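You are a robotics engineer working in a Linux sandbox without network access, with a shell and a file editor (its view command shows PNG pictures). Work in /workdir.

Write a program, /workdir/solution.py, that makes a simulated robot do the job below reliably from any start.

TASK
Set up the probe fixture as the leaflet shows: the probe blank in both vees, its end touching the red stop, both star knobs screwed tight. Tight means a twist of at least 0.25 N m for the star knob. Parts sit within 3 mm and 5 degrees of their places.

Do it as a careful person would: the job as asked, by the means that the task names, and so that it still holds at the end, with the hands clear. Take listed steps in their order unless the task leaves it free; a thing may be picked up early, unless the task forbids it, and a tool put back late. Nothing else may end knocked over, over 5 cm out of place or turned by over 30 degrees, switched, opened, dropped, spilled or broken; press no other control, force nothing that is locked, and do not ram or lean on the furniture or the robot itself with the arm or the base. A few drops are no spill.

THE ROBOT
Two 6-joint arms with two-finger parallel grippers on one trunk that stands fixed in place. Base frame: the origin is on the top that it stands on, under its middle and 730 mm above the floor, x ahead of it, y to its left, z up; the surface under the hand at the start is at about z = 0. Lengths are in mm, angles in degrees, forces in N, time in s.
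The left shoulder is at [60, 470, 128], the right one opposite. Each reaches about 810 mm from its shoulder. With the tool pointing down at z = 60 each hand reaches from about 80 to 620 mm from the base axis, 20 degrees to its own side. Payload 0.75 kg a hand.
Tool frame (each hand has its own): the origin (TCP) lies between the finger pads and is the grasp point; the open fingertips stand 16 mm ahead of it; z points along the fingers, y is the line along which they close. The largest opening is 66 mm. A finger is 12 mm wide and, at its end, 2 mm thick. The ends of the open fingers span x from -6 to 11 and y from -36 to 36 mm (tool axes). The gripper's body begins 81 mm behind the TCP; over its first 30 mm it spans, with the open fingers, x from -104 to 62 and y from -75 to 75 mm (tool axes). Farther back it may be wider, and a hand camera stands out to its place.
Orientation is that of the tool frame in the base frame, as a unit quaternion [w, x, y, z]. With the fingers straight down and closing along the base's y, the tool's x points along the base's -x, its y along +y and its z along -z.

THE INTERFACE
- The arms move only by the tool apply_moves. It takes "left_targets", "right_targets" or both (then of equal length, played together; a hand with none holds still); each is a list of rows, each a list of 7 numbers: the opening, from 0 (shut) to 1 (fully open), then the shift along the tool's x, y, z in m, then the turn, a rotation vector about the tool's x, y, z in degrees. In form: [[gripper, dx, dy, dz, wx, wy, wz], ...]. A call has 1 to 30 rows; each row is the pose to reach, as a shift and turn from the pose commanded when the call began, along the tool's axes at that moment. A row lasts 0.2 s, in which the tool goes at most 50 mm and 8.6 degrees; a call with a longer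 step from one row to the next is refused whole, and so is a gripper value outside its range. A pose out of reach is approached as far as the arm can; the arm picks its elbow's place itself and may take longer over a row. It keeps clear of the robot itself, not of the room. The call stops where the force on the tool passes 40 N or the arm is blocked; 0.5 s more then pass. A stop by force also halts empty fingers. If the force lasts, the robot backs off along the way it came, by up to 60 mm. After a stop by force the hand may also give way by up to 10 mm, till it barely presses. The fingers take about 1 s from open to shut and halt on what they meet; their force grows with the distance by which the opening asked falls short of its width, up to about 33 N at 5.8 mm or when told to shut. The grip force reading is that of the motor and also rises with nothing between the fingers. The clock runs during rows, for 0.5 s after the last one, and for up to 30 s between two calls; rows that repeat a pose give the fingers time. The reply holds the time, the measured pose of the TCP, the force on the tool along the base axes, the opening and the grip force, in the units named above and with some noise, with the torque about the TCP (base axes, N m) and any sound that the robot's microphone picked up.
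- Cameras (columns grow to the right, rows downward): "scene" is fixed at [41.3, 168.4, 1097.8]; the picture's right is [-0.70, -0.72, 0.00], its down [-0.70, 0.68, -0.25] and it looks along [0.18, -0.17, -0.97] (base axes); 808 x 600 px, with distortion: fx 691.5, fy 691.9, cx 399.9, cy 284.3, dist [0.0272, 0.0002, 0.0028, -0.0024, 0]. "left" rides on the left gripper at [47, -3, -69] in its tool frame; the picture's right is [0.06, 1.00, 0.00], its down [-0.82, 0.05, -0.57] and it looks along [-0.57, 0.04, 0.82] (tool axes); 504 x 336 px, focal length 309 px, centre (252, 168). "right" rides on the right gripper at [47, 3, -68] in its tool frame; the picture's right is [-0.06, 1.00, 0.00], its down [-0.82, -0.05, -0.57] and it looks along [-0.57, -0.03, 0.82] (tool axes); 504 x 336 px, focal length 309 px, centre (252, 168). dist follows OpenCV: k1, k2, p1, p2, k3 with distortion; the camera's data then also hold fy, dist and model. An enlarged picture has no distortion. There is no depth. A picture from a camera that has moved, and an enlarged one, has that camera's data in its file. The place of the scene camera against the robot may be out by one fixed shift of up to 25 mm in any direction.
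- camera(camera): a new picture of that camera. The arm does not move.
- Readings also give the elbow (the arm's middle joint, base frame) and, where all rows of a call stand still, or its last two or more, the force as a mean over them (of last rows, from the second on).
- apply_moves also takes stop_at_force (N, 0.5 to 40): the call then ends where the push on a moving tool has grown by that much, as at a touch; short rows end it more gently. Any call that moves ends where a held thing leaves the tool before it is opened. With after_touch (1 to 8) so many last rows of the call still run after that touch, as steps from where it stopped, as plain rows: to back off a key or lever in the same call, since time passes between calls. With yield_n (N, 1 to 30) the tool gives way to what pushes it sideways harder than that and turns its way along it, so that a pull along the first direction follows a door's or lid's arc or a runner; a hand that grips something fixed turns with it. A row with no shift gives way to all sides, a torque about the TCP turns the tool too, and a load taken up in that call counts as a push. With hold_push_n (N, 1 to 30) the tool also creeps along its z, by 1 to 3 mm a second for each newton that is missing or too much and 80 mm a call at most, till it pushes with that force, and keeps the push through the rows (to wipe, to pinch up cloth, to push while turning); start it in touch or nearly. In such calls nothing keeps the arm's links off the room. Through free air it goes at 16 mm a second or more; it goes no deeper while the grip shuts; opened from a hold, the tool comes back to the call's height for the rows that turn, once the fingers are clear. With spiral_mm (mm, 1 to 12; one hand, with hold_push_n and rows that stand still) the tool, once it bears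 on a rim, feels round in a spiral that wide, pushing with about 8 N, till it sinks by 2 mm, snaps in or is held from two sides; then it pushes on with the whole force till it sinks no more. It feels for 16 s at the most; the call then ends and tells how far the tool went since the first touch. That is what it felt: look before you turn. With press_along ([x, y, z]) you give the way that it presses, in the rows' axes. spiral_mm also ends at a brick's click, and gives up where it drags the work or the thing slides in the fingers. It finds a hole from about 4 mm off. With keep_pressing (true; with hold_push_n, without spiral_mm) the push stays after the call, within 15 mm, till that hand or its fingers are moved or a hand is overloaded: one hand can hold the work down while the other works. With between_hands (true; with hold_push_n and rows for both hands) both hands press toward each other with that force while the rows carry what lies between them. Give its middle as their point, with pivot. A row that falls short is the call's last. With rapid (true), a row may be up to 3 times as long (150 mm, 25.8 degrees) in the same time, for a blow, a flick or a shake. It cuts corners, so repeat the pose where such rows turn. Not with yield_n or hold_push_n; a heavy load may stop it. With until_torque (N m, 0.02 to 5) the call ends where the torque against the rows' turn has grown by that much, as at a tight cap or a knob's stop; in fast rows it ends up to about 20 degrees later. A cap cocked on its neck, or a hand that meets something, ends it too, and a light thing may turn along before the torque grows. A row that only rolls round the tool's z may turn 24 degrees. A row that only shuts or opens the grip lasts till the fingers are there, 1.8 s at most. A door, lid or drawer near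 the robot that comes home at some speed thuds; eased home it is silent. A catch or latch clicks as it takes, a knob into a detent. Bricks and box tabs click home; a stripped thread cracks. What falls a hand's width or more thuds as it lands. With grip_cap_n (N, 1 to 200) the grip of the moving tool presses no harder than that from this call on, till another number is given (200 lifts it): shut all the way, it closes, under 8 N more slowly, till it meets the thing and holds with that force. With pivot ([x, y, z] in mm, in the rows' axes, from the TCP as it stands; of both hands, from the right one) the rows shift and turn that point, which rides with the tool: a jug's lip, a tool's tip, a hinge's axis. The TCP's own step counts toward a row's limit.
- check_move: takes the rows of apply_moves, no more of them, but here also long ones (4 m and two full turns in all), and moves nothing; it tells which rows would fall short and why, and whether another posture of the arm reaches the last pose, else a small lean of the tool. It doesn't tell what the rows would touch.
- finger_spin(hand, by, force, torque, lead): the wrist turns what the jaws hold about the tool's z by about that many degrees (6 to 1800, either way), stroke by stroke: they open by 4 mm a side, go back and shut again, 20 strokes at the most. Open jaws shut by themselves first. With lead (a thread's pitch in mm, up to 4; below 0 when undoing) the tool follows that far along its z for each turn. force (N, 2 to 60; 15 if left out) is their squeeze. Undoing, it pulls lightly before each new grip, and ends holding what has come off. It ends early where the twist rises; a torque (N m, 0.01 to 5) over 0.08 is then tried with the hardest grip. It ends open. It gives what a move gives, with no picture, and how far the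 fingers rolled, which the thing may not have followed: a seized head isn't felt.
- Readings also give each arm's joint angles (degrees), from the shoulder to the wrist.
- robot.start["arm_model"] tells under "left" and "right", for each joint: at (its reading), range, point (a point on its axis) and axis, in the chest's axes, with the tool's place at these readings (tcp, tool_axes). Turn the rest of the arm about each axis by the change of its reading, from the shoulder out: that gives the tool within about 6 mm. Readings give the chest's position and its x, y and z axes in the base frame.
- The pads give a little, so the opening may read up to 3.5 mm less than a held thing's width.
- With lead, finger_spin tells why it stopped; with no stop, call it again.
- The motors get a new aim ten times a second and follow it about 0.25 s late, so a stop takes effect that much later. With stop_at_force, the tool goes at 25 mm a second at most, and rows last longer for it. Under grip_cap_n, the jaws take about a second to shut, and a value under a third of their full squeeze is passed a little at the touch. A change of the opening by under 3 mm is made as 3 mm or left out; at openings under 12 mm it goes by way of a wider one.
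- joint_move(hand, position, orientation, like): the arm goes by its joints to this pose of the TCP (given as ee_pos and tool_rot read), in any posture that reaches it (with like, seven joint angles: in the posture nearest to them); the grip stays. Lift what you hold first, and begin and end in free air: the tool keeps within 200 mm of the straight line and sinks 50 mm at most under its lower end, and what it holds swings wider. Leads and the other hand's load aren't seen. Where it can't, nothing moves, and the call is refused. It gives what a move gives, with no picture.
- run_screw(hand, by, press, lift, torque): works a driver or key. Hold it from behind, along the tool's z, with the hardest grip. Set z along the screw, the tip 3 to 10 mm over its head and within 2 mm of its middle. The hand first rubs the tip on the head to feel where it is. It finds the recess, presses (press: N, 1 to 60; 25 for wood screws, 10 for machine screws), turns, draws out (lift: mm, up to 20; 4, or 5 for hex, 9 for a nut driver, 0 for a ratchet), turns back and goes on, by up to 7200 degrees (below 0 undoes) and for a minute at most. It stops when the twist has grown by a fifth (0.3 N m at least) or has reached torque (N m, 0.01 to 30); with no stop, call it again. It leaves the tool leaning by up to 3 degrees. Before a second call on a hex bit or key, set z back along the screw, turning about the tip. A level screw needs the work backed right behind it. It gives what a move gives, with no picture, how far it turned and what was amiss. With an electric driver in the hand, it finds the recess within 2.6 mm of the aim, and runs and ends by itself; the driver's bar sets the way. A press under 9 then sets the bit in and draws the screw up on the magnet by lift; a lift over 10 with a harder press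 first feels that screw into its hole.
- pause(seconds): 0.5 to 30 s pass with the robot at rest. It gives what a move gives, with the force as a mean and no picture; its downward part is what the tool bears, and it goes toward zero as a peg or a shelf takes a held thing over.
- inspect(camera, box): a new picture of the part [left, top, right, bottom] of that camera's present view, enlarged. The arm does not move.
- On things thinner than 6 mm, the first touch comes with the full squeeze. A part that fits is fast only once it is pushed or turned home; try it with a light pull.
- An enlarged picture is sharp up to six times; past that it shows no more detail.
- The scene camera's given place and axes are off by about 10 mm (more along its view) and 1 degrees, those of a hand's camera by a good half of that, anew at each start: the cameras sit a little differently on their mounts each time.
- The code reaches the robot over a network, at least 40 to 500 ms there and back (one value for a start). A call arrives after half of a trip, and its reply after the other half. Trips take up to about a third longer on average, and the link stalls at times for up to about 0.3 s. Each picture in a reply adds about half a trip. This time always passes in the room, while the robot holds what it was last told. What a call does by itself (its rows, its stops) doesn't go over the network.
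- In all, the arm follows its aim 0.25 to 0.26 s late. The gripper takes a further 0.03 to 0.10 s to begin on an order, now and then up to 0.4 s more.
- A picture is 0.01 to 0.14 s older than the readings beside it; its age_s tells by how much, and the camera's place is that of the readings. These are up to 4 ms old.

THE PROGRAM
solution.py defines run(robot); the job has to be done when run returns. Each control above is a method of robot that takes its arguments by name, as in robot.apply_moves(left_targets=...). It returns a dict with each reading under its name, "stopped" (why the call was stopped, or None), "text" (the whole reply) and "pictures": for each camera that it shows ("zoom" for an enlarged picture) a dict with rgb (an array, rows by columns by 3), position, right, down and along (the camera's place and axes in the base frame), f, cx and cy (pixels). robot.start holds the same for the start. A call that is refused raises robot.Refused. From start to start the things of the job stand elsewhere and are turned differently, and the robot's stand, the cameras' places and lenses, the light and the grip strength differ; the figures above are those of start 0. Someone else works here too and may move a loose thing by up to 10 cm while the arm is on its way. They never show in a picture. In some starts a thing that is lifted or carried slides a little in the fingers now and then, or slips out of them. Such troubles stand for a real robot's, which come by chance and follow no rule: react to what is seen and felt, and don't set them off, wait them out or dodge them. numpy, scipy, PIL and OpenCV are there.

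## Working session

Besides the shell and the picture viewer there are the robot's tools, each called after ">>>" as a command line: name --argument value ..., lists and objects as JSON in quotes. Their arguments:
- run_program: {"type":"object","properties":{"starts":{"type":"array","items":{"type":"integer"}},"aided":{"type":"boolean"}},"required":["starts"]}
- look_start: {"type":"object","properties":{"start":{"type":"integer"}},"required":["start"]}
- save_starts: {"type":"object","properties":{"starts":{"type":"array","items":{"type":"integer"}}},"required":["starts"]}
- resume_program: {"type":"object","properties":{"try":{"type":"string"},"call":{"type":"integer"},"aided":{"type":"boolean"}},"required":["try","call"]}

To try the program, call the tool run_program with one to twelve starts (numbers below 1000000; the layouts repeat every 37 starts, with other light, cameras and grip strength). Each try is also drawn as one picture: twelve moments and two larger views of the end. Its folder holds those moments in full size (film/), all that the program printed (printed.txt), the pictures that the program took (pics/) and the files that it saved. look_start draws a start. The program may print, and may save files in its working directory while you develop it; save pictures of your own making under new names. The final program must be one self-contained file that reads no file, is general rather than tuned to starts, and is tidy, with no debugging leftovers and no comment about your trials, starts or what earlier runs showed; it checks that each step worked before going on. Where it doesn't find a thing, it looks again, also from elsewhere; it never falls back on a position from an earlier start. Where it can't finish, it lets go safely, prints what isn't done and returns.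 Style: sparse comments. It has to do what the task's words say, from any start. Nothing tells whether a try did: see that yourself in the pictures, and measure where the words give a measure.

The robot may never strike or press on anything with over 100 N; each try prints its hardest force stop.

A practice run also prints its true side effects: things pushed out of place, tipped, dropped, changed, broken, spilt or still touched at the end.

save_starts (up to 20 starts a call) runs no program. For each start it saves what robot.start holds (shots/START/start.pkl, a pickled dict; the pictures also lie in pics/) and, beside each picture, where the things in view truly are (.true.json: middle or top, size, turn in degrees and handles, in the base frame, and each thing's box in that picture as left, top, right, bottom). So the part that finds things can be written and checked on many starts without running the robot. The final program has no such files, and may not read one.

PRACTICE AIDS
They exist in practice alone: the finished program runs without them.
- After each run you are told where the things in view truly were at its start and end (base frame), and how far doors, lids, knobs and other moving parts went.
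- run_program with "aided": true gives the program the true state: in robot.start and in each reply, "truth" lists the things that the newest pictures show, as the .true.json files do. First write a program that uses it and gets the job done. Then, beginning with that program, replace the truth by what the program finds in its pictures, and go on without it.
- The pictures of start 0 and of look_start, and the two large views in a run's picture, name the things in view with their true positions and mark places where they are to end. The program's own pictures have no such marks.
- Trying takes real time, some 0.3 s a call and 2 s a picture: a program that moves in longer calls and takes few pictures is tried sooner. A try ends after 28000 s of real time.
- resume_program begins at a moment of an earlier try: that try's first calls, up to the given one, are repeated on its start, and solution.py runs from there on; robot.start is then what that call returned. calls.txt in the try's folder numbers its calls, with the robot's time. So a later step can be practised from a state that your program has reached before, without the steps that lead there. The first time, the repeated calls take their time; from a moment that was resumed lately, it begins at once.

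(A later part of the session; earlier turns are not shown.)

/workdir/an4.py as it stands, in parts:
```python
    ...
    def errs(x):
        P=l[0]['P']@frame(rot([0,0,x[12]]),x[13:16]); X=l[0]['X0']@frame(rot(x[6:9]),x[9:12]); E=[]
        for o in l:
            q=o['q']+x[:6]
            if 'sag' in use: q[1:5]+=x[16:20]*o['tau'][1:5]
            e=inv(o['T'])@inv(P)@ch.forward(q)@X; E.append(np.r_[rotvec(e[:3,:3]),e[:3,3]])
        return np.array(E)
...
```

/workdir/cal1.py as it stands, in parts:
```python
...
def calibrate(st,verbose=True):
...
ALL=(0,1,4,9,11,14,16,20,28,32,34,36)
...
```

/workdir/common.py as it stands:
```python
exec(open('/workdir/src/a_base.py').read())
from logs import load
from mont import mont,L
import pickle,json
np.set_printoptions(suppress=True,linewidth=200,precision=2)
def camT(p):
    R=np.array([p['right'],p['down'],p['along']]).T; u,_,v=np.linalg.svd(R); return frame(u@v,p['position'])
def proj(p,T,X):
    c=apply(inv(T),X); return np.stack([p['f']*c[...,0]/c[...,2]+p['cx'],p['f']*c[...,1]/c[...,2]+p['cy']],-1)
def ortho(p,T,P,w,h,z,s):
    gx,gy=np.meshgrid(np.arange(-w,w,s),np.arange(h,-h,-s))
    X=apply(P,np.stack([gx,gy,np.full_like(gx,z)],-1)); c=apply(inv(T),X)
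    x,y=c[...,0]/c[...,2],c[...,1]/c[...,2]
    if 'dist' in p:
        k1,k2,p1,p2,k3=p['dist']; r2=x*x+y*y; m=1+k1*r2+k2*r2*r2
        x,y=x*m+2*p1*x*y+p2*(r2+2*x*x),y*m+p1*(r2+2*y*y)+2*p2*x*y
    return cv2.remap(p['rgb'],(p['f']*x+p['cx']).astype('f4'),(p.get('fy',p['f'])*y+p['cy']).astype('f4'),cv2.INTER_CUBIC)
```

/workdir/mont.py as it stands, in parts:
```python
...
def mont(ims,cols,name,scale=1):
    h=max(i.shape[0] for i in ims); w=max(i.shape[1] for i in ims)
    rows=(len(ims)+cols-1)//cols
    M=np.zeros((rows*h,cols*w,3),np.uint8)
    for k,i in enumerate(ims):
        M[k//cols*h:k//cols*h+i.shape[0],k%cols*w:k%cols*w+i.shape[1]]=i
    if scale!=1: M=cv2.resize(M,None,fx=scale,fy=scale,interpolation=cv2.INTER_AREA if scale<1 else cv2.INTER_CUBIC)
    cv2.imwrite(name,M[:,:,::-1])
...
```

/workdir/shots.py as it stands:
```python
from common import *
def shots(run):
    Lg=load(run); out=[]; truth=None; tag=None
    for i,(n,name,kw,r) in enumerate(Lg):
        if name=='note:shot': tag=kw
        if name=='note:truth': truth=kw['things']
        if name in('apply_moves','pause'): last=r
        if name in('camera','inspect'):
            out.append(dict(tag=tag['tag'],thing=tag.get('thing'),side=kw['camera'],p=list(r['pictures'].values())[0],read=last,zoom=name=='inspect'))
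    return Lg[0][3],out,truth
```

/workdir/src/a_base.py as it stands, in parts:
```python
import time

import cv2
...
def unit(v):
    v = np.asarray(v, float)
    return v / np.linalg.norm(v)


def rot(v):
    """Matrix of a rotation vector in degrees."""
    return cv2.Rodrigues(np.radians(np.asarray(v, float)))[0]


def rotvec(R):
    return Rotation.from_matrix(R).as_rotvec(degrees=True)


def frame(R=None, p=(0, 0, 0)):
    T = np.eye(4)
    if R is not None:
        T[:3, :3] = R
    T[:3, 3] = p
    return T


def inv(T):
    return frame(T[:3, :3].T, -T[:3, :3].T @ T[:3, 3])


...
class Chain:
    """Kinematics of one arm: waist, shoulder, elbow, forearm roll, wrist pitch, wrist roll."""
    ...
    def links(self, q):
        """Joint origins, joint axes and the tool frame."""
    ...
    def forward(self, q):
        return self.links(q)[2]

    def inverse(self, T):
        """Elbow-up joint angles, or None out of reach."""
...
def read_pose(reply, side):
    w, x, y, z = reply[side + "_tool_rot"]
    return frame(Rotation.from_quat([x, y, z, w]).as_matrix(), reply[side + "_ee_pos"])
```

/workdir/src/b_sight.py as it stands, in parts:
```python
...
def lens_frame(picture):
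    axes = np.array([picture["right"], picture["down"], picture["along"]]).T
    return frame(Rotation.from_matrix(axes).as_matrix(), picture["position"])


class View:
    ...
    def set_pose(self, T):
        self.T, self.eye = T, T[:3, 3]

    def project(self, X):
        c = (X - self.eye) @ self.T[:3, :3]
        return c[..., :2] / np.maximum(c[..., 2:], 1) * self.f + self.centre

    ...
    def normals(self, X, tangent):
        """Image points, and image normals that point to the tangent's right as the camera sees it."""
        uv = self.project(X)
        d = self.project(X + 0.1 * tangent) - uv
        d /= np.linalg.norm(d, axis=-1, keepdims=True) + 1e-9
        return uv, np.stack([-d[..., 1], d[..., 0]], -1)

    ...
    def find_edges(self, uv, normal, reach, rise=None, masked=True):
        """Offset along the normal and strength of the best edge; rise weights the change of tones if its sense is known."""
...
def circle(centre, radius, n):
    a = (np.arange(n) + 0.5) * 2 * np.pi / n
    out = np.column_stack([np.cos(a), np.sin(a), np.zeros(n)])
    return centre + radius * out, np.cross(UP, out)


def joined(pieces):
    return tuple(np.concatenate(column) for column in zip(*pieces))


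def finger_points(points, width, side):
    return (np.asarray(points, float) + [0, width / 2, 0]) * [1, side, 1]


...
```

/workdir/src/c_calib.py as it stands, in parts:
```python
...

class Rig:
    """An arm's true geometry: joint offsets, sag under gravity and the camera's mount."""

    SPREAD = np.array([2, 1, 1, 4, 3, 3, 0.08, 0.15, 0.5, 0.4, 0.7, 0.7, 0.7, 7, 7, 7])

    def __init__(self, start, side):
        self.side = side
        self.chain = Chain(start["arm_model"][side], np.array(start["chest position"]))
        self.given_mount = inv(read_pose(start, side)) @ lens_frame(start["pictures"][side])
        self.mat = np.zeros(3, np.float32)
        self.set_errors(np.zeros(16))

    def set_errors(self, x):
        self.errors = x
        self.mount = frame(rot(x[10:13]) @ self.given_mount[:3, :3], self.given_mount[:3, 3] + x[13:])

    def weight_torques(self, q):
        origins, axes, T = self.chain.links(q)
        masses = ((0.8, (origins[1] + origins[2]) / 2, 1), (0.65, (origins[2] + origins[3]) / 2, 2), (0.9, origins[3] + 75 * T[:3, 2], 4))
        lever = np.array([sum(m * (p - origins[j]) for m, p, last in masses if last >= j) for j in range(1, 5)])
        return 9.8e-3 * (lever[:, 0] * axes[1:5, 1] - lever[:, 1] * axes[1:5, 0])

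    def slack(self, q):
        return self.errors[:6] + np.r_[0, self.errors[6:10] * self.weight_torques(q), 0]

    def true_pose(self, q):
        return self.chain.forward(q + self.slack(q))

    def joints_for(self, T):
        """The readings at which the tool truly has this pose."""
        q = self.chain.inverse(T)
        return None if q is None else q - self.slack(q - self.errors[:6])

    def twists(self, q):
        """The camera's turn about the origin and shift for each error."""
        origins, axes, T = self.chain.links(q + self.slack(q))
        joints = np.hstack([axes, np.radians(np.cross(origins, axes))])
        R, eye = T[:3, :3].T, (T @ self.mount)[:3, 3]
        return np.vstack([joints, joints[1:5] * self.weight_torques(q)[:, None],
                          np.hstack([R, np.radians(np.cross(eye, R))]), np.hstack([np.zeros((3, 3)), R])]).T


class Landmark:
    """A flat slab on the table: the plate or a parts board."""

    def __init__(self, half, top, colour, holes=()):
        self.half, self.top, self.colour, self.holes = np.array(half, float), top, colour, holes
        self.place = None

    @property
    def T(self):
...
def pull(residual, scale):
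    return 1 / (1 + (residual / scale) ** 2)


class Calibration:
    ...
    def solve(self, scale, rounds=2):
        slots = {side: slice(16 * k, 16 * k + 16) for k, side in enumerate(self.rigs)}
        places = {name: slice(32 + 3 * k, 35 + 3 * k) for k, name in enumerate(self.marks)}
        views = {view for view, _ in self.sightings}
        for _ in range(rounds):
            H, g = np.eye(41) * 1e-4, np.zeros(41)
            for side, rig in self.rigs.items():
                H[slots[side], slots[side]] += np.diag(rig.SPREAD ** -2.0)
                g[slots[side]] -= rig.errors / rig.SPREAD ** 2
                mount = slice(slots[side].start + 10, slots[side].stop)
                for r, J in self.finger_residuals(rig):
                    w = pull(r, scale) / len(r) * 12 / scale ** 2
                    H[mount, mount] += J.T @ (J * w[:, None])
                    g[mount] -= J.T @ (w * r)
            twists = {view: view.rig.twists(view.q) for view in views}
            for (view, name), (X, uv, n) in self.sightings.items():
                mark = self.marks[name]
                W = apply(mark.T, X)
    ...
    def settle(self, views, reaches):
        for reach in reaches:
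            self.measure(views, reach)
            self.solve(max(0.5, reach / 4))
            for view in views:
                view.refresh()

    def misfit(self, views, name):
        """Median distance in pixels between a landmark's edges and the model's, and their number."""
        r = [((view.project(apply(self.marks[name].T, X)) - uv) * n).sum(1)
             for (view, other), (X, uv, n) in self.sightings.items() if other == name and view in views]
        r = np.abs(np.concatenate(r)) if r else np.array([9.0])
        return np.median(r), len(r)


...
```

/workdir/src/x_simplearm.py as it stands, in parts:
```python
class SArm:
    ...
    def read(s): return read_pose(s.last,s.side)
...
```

```bash
cd /workdir; cat > an8.py <<'E'
from shots import *
import sys
exec(open('/workdir/src/b_sight.py').read())
src=open('/workdir/src/c_calib.py').read()
src=src.replace('np.zeros(16)','np.zeros(25)').replace('slice(16 * k, 16 * k + 16)','slice(25 * k, 25 * k + 25)').replace('slice(32 + 3 * k, 35 + 3 * k)','slice(50 + 3 * k, 53 + 3 * k)').replace('41','59').replace('x[13:])','x[13:16])').replace('slots[side].stop)','slots[side].start+16)')
exec(src)
Rig.SPREAD=np.r_[Rig.SPREAD,[1e-3]*9]
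def true_pose(s,q):
    e=s.errors; ch=s.chain; u,f=ch.upper,ch.fore; ch.upper+=e[21]; ch.fore+=e[22]
    T=ch.forward(q+s.slack(q)+np.r_[0,0,0,0,e[23]*(q[4]-80)/50,e[24]*q[5]/100]); ch.upper,ch.fore=u,f
    R=rot([e[19],e[20],0]); return frame(R,ch.shoulder-R@ch.shoulder+e[16:19])@T
old=Rig.twists
def twists(s,q):
    cols=[]; T0=s.true_pose(q)
    for k in range(16,25):
        s.errors[k]+=1e-2; D=s.true_pose(q)@inv(T0); s.errors[k]-=1e-2
        cols.append(np.r_[rotvec(D[:3,:3]),D[:3,3]]*100)
    return np.hstack([old(s,q),np.array(cols).T])
Rig.true_pose=true_pose; Rig.twists=twists
exec(open('cal1.py').read().split('\n',2)[2].split('ALL=')[0])
base=Rig.SPREAD.copy()
for st in (1,9,36):
    Rig.SPREAD=base.copy()
    C,S,tr=calibrate(st,False); V=[x['v'] for x in S if x['tag'] in('survey','plate')]
    for name,ex,top in (('none',[0]*9,19),('shift',[5,5,3]+[0]*6,19),('tilt',[5,5,3,.5,.5,0,0,0,0],19),('all',[5,5,3,.5,.5,2,2,.5,.5],19),('all18',[5,5,3,.5,.5,2,2,.5,.5],18),('all20',[5,5,3,.5,.5,2,2,.5,.5],20)):
        Rig.SPREAD=np.r_[base[:16],np.maximum(ex,1e-3)]; C.marks['plate'].top=top
        C.settle(V,(3,2,2))
        print(st,name,' '.join('%.3f'%C.misfit(V,n)[0] for n in C.marks),C.marks['plate'].place-[*tr[0]['centre'][:2],tr[0]['yaw']],*[r.errors[16:].round(1) for r in C.rigs.values()])
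    print([r.errors[:16].round(2) for r in C.rigs.values()])
E
python3 an8.py
```

```text
1 none 0.288 0.449 0.359 [2.84 4.63 0.67] [-0. -0. -0. -0.  0. -0.  0. -0. -0.] [ 0.  0. -0.  0.  0. -0. -0.  0. -0.]
1 shift 0.281 0.404 0.349 [2.94 4.46 0.69] [-0.1 -0.7 -1.  -0.   0.  -0.   0.  -0.  -0. ] [ 0.1  0.7 -4.9  0.   0.  -0.  -0.   0.   0. ]
1 tilt 0.229 0.351 0.328 [1.78 4.78 0.68] [-0.1 -0.4 -0.5  0.1  0.5 -0.  -0.  -0.  -0. ] [ 0.1  0.4 -2.9  0.2  0.5 -0.   0.   0.   0. ]
1 all 0.210 0.298 0.330 [1.81 4.83 0.7 ] [-0.1 -0.7  1.   0.2  0.5 -0.9 -0.7 -0.2 -0. ] [ 0.1  0.7 -0.4  0.1  0.5 -1.3  0.  -0.1 -0. ]
1 all18 0.235 0.346 0.349 [1.75 4.81 0.7 ] [-0.1 -1.1  1.   0.3  0.5 -1.  -0.8 -0.2  0. ] [ 0.1  1.1  0.3 -0.   0.6 -1.4 -0.3 -0.1 -0. ]
1 all20 0.194 0.245 0.336 [1.94 4.86 0.69] [-0.1 -0.2  0.7  0.1  0.5 -0.7 -0.4 -0.1 -0. ] [ 0.1  0.2 -0.9  0.3  0.4 -1.2  0.4 -0.1 -0. ]
[array([-0.25, -0.4 ,  0.14,  2.57,  0.33, -0.06,  0.01, -0.  ,  0.06, -0.22, -0.24, -0.42, -0.01, -0.5 ,  1.5 ,  0.75]), array([-0.06, -0.54,  0.26,  1.97, -2.37,  2.11,  0.02,  0.02,  0.08, -0.23,  0.4 , -0.46,  0.1 , -0.25,  1.25, -8.98])]
9 none 0.312 0.386 0.410 [0.56 3.26 1.32] [ 0.  0. -0. -0.  0. -0. -0. -0. -0.] [-0. -0. -0.  0.  0. -0. -0.  0. -0.]
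9 shift 0.284 0.325 0.389 [0.47 2.94 1.22] [ 0.6  0.7 -2.2 -0.   0.   0.  -0.   0.  -0. ] [-0.6 -0.7 -4.5  0.   0.  -0.   0.   0.  -0. ]
9 tilt 0.257 0.331 0.391 [0.2  2.77 1.19] [ 0.6  1.1 -2.1 -0.3 -0.  -0.  -0.  -0.  -0. ] [-0.6 -1.1 -4.2  0.2  0.1 -0.   0.  -0.  -0. ]
9 all 0.251 0.314 0.396 [0.28 2.97 1.21] [ 0.6  1.2 -1.  -0.2  0.  -0.5 -0.9  0.1 -0.1] [-0.6 -1.2 -1.5  0.2  0.1 -1.2  1.2 -0.1 -0.1]
9 all18 0.279 0.360 0.369 [0.28 2.91 1.23] [ 0.6  0.9 -1.3 -0.2 -0.1 -0.8 -1.3  0.  -0.1] [-0.6 -0.9 -1.1  0.2  0.1 -1.4  0.9 -0.1 -0.1]
9 all20 0.247 0.259 0.425 [0.28 3.09 1.19] [ 0.6  1.6 -0.8 -0.4  0.1 -0.2 -0.5  0.  -0.1] [-0.6 -1.6 -1.6  0.3  0.1 -0.8  1.8 -0.1 -0.1]
[array([ 1.5 , -0.13, -0.  , -2.23,  1.88, -3.88,  0.  , -0.01,  0.01,  0.02, -0.38, -0.39, -0.17,  1.42, -5.46,  4.11]), array([-0.04, -0.46,  0.64,  2.89, -2.93, -1.35,  0.04, -0.03, -0.02, -0.09,  0.26, -0.27, -0.07, -1.54, -0.29,  0.13])]
36 none 0.284 0.416 0.413 [-5.38 -1.8  -0.46] [-0.  0. -0.  0. -0. -0.  0.  0. -0.] [ 0. -0. -0.  0.  0. -0. -0. -0. -0.]
36 shift 0.288 0.408 0.371 [-6.3  -1.73 -0.52] [-0.1  1.7 -0.9  0.  -0.  -0.   0.   0.   0. ] [ 0.1 -1.7 -5.4  0.   0.  -0.  -0.  -0.  -0. ]
36 tilt 0.271 0.433 0.362 [-6.19 -1.71 -0.58] [-0.1  2.3 -1.4 -0.1 -0.2 -0.   0.   0.   0. ] [ 0.1 -2.3 -5.1  0.4  0.  -0.   0.  -0.  -0. ]
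36 all 0.231 0.384 0.365 [-5.85 -1.95 -0.59] [-0.1  2.2  0.5 -0.1 -0.3 -1.1  0.6  0.  -0. ] [ 0.1 -2.2 -1.8  0.4  0.  -1.4 -0.1 -0.1 -0.1]
36 all18 0.252 0.372 0.376 [-5.51 -1.97 -0.59] [-0.1  2.1  0.5 -0.1 -0.5 -1.2  1.   0.  -0. ] [ 0.1 -2.1 -1.2  0.3  0.  -1.5  0.2 -0.1 -0.1]
36 all20 0.224 0.330 0.355 [-5.76 -1.81 -0.59] [-0.1  2.6  0.7 -0.2 -0.3 -1.   0.6 -0.  -0. ] [ 0.1 -2.6 -1.2  0.5  0.1 -1.3  0.3 -0.2 -0.1]
[array([ 0.65,  0.59,  0.01, -2.74,  1.68, -0.37,  0.01, -0.08, -0.18, -0.22, -0.07, -0.18, -0.04, -4.56,  3.28,  5.85]), array([-0.86, -0.29,  0.33,  2.33,  1.95, -0.29,  0.06,  0.02,  0.07, -0.34, -0.19, -0.07,  0.05, -0.8 , -7.86,  3.59])]
```

```bash
cd /workdir; python3 - <<'E'
s=open('src/c_calib.py').read()
a=s.index('class Rig:'); b=s.index('class Landmark:')
s=s[:a]+'''class Rig:
    """An arm's true geometry: joint offsets, sag under gravity, the camera's mount, link lengths and the base's seat."""

    SPREAD = np.array([2, 1, 1, 4, 3, 3, 0.08, 0.15, 0.5, 0.4, 0.7, 0.7, 0.7, 7, 7, 7, 1, 1, 0.3, 0.3, 1, 1, 1.5])

    def __init__(self, start, side):
        self.side = side
        self.chain = Chain(start["arm_model"][side], np.array(start["chest position"]))
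        self.given_mount = inv(read_pose(start, side)) @ lens_frame(start["pictures"][side])
        self.mat = np.zeros(3, np.float32)
        self.set_errors(np.zeros(len(self.SPREAD)))

    def set_errors(self, x):
        self.errors = x
        self.mount = frame(rot(x[10:13]) @ self.given_mount[:3, :3], self.given_mount[:3, 3] + x[13:16])
        self.real = copy.copy(self.chain)
        self.real.upper += x[16]
        self.real.fore += x[17]
        R = rot([x[18], x[19], 0])
        self.seat = frame(R, self.chain.shoulder - R @ self.chain.shoulder + x[20:])

    def weight_torques(self, q):
        origins, axes, T = self.chain.links(q)
        masses = ((0.8, (origins[1] + origins[2]) / 2, 1), (0.65, (origins[2] + origins[3]) / 2, 2),
                  (0.9, origins[3] + 75 * T[:3, 2], 4))
        lever = np.array([sum(m * (p - origins[j]) for m, p, last in masses if last >= j) for j in range(1, 5)])
        return 9.8e-3 * (lever[:, 0] * axes[1:5, 1] - lever[:, 1] * axes[1:5, 0])

    def slack(self, q):
        return self.errors[:6] + np.r_[0, self.errors[6:10] * self.weight_torques(q), 0]

    def true_pose(self, q):
        return self.seat @ self.real.forward(q + self.slack(q))

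    def joints_for(self, T):
        """The readings at which the tool truly has this pose."""
        q = self.real.inverse(inv(self.seat) @ T)
        return None if q is None else q - self.slack(q - self.errors[:6])

    def twists(self, q):
        """The camera's turn about the origin and its shift for each error."""
        def turns(axes, points):
            return np.hstack([axes, np.radians(np.cross(points, axes))])

        def shifts(axes):
            return np.hstack([np.zeros_like(axes), axes])

        origins, axes, T = self.real.links(q + self.slack(q))
        joints = turns(axes, origins)
        return np.vstack([joints, joints[1:5] * self.weight_torques(q)[:, None],
                          turns(T[:3, :3].T, (T @ self.mount)[:3, 3]), shifts(T[:3, :3].T),
                          shifts(np.array([unit(origins[2] - origins[1]), axes[3]])),
                          turns(np.eye(3)[:2], origins[0]), shifts(np.eye(3))]).T


'''+s[b:]
s=s.replace('''        slots = {side: slice(16 * k, 16 * k + 16) for k, side in enumerate(self.rigs)}
        places = {name: slice(32 + 3 * k, 35 + 3 * k) for k, name in enumerate(self.marks)}
''','''        m = len(Rig.SPREAD)
        size = 2 * m + 3 * len(self.marks)
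        slots = {side: slice(m * k, m * k + m) for k, side in enumerate(self.rigs)}
        places = {name: slice(2 * m + 3 * k, 2 * m + 3 * k + 3) for k, name in enumerate(self.marks)}
''').replace('np.eye(41) * 1e-4, np.zeros(41)','np.eye(size) * 1e-4, np.zeros(size)').replace('(6, 41)','(6, size)').replace('slots[side].stop)','slots[side].start + 16)')
open('src/c_calib.py','w').write(s)
s=open('src/a_base.py').read().replace('import time\n','import copy\nimport time\n'); open('src/a_base.py','w').write(s)
E
cat > an7.py <<'E'
from cal1 import *
import os
data=[]
for st in ALL:
    C,S,tr=calibrate(st,False)
    for h in ('left','right'):
        data.append((C.rigs[h],[x['v'] for x in S if x['side']==h and x['tag']=='finger' and x['v'].width>5]))
def model(g,w):
    xa,xb,t,dx1,dy1,dx2,dy2,y0=g; out=[]
    for side in (-1,1):
        P=finger_points([(xa+dx1*40,y0+t+dy1*40,-24),(xa+dx1*.5,y0+t+dy1*.5,15.5),(xa,y0+t*.8,16),(xa,y0+t*.2,16),(xa-.7,y0,16),(xb+.7,y0,16),(xb,y0,15.5),(xb-dx2*45,y0+dy2*45,-29)],w,side)
        for k,n in ((0,16),(2,2),(4,6),(6,16)):
            a,b=P[k],P[k+1]; s=((np.arange(n)+.5)/n)[:,None]
            out.append((a+(b-a)*s,np.tile(unit(b-a)*side,(n,1))))
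    return joined(out)
g=np.array([6,-6,2,.25,.4,.25,.05,0.])
def M(r,x): return frame(rot(x[:3])@r.mount[:3,:3],r.mount[:3,3]+x[3:])
xs=np.zeros((len(data),6))
for it,reach in enumerate((30,25,20,14,10,6,4,3,2,2,2)):
    H=np.eye(8)*1e-3;b=np.zeros(8);R=[]
    for k,(rig,V) in enumerate(data):
        obs=[]
        for v in V:
            v.set_pose(M(rig,xs[k])); X,t=model(g,v.width); uv,n=v.normals(X,t)
            rr=reach*v.f/309; off,e=v.find_edges(uv,n,rr,np.tile([SG:=-1.0,0,0],(len(X),1)),masked=False)
            ok=(e>.25)&(uv>3).all(1)&(uv<[500,332]).all(1); obs.append((v,ok,(uv+n*off[:,None])[ok],n[ok]))
        def f(x):
            o=[]
            for v,ok,m,n in obs:
                v.set_pose(M(rig,xs[k]+x[:6])); o.append(((v.project(model(g+x[6:],v.width)[0][ok])-m)*n).sum(1)*(309/v.f)**.5)
            return np.concatenate(o)
        r=f(np.zeros(14)); J=np.stack([(f(e*1e-3)-r)/1e-3 for e in np.eye(14)],1); w=pull(r,max(.4,reach/5))/max(.4,reach/5)**2*.1
        A=J.T@(J*w[:,None]); c=J.T@(w*r); pr=np.array([.3,.3,1.5,1.5,1.5,4])**-2.; A[:6,:6]+=np.diag(pr); c[:6]+=pr*xs[k]
        K=A[6:,:6]@np.linalg.inv(A[:6,:6]); H+=A[6:,6:]-K@A[:6,6:]; b+=c[6:]-K@c[:6]; R.append((A,c,np.median(abs(r)),len(r)))
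    dg=-np.linalg.solve(H,b)*(it>0); g=g+dg
    for k,(A,c,_,_) in enumerate(R): xs[k]-=np.linalg.solve(A[:6,:6],c[:6]+A[:6,6:]@dg)
    print(reach,g.round(3),np.mean([x[2] for x in R]),np.mean([x[3] for x in R]))
print(xs.mean(0),xs.std(0)); print(np.array([r.errors[10:16] for r,_ in data]).mean(0),(np.array([r.errors[10:16] for r,_ in data])+xs).std(0))
ims=[]
for k in (3,8,21):
  for j in (0,3,5):
    rig,V=data[k]; v=V[j]; v.set_pose(M(rig,xs[k])); im=v.rgb.copy()
    for u in v.project(model(g,v.width)[0]): cv2.circle(im,tuple(np.round(u*16).astype(int).tolist()),16,(255,0,0),-1,8,4)
    ims.append(im)
mont(ims,3,'tmp/m.png')
E
python3 an7.py
```

```text
30 [ 6.   -6.    2.    0.25  0.4   0.25  0.05  0.  ] 20.8145542223137 109.5
25 [ 8.25 -5.75  1.13  0.2   0.49  0.38  0.09  0.01] 15.306176889893138 89.16666666666667
20 [ 8.7  -6.52  0.88  0.19  0.52  0.44  0.1   0.31] 10.853939584253808 71.95833333333333
14 [ 8.9  -7.21  1.35  0.17  0.54  0.47  0.11  0.46] 6.753987754265677 49.833333333333336
10 [ 9.05 -7.39  1.67  0.16  0.56  0.51  0.12  0.49] 4.224153889752063 32.291666666666664
6 [ 9.11 -6.87  2.2   0.15  0.57  0.55  0.13  0.39] 2.4344019207333223 26.125
4 [ 9.01 -6.64  2.66  0.16  0.54  0.58  0.14  0.35] 1.5545533078606681 19.333333333333332
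3 [ 8.99 -6.17  2.94  0.16  0.53  0.61  0.15  0.29] 1.099055226033297 15.916666666666666
2 [ 9.07 -5.89  2.99  0.16  0.52  0.63  0.15  0.34] 0.6521410287066519 12.416666666666666
2 [ 9.01 -5.83  3.1   0.16  0.51  0.65  0.15  0.36] 0.6036409517567662 12.958333333333334
2 [ 8.96 -5.87  3.14  0.17  0.49  0.66  0.15  0.38] 0.555450320996734 12.708333333333334
[ 0.01 -0.    0.04  0.   -0.13 -0.1 ] [0.04 0.03 0.49 0.37 0.45 1.13]
[-0.07  0.03 -0.02 -0.35  0.04 -0.55] [0.4  0.37 0.5  3.44 4.15 4.58]
```

View /workdir/tmp/m.png

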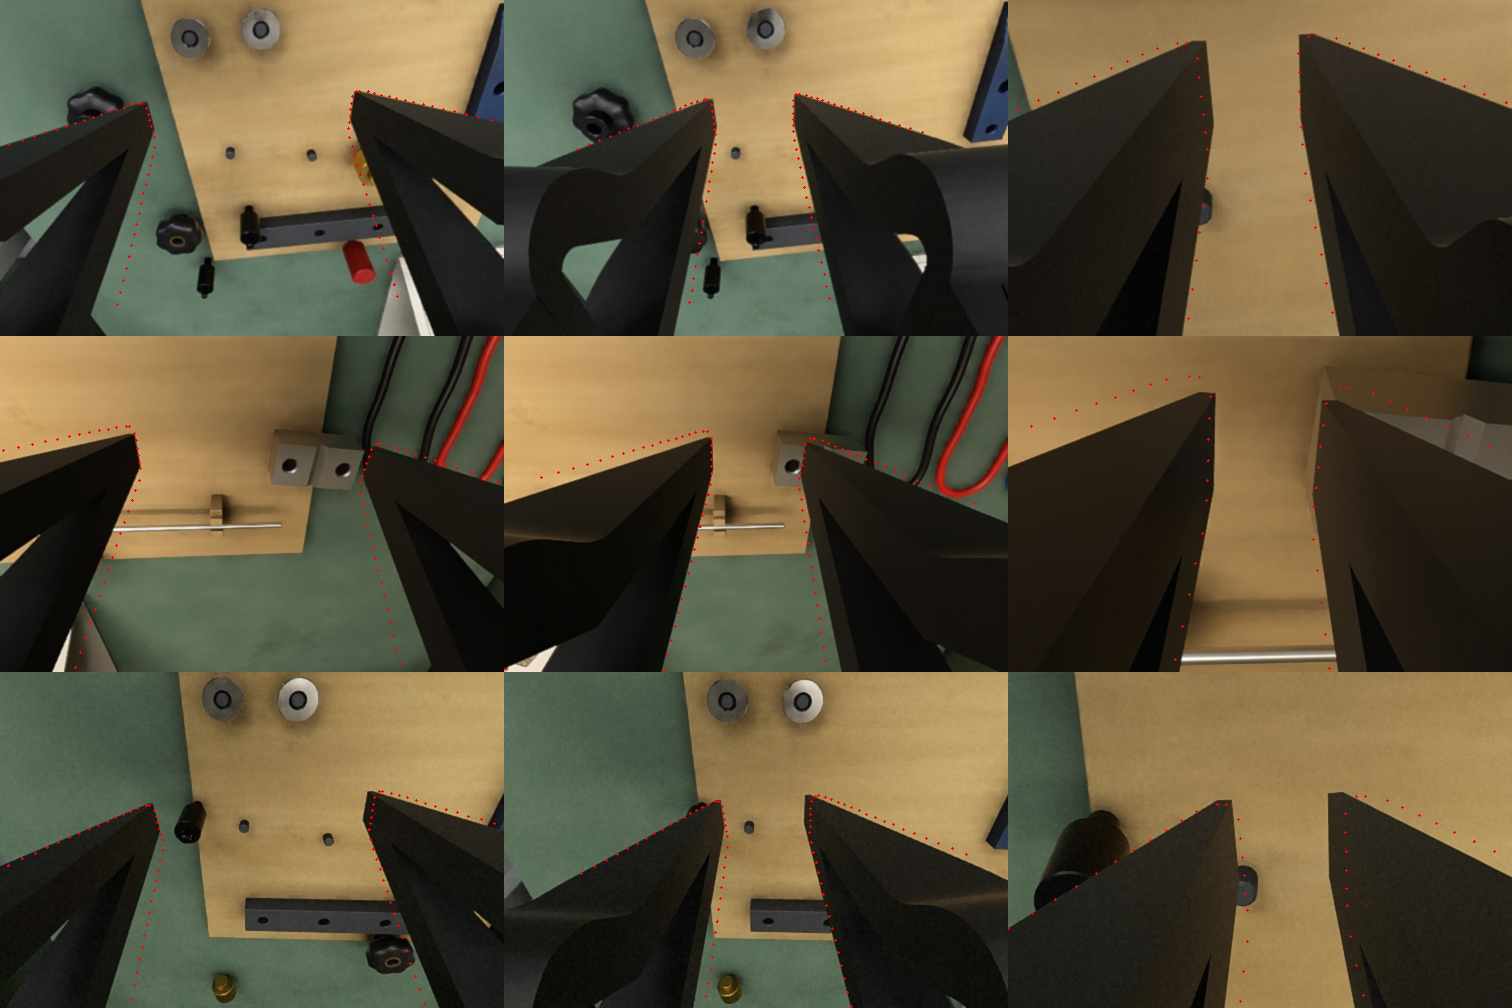

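```bash
cd /workdir; ls -la . src runs | head -100
```

```text
.:
total 96
drwxr-xr-x  8 agent agent 4096 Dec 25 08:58 .
drwxr-xr-x 22 root  root  4096 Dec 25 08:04 ..
-rw-r--r--  1 agent agent 4093 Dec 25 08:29 an1.py
-rw-r--r--  1 agent agent 1061 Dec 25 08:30 an2.py
-rw-r--r--  1 agent agent 1450 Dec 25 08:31 an3.py
-rw-r--r--  1 agent agent  946 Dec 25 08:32 an4.py
-rw-r--r--  1 agent agent 1990 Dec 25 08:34 an5.py
-rw-r--r--  1 agent agent 1193 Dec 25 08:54 an6.py
-rw-r--r--  1 agent agent 2548 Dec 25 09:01 an7.py
-rw-r--r--  1 agent agent 1842 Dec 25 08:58 an8.py
-rw-r--r--  1 agent agent 1469 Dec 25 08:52 cal1.py
-rw-r--r--  1 agent agent  898 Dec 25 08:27 common.py
-rw-r--r--  1 agent agent  418 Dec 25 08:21 logs.py
-rw-r--r--  1 agent agent  680 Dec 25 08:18 mont.py
drwxr-xr-x  2 agent agent 4096 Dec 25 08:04 pics
drwxr-xr-x 21 agent agent 4096 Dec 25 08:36 runs
drwxr-xr-x 39 agent agent 4096 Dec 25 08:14 shots
-rw-r--r--  1 agent agent  484 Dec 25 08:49 shots.py
-rw-r--r--  1 agent agent 8144 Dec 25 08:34 solution.py
drwxr-xr-x  2 agent agent 4096 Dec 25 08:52 src
drwxr-xr-x  3 agent agent 4096 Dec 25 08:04 start0
drwxr-xr-x  2 agent agent 4096 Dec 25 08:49 tmp

runs:
total 84
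drwxr-xr-x 21 agent agent 4096 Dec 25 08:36 .
drwxr-xr-x  8 agent agent 4096 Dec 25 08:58 ..
drwxr-xr-x  3 agent agent 4096 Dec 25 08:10 002_start1
drwxr-xr-x  4 agent agent 4096 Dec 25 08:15 004_start7
drwxr-xr-x  4 agent agent 4096 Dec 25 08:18 005_start7
drwxr-xr-x  4 agent agent 4096 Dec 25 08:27 006_start20
drwxr-xr-x  4 agent agent 4096 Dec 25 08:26 006_start3
drwxr-xr-x  4 agent agent 4096 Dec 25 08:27 006_start34
drwxr-xr-x  4 agent agent 4096 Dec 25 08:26 006_start7
drwxr-xr-x  4 agent agent 4096 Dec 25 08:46 007_start0
drwxr-xr-x  4 agent agent 4096 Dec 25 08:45 007_start1
drwxr-xr-x  4 agent agent 4096 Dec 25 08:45 007_start11
drwxr-xr-x  4 agent agent 4096 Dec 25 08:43 007_start14
drwxr-xr-x  4 agent agent 4096 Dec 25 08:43 007_start16
drwxr-xr-x  4 agent agent 4096 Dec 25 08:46 007_start20
drwxr-xr-x  4 agent agent 4096 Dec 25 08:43 007_start28
drwxr-xr-x  4 agent agent 4096 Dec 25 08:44 007_start32
drwxr-xr-x  4 agent agent 4096 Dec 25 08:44 007_start34
drwxr-xr-x  4 agent agent 4096 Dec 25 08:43 007_start36
drwxr-xr-x  4 agent agent 4096 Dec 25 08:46 007_start4
drwxr-xr-x  4 agent agent 4096 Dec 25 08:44 007_start9

src:
total 48
drwxr-xr-x 2 agent agent  4096 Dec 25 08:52 .
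drwxr-xr-x 8 agent agent  4096 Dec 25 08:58 ..
-rw-r--r-- 1 agent agent  3866 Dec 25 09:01 a_base.py
-rw-r--r-- 1 agent agent  6184 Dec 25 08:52 b_sight.py
-rw-r--r-- 1 agent agent 10935 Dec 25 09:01 c_calib.py
-rw-r--r-- 1 agent agent   709 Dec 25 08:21 dev.py
-rw-r--r-- 1 agent agent  1312 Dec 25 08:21 x_exp1.py
-rw-r--r-- 1 agent agent  2396 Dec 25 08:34 x_exp2.py
-rw-r--r-- 1 agent agent  1185 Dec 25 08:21 x_simplearm.py
```

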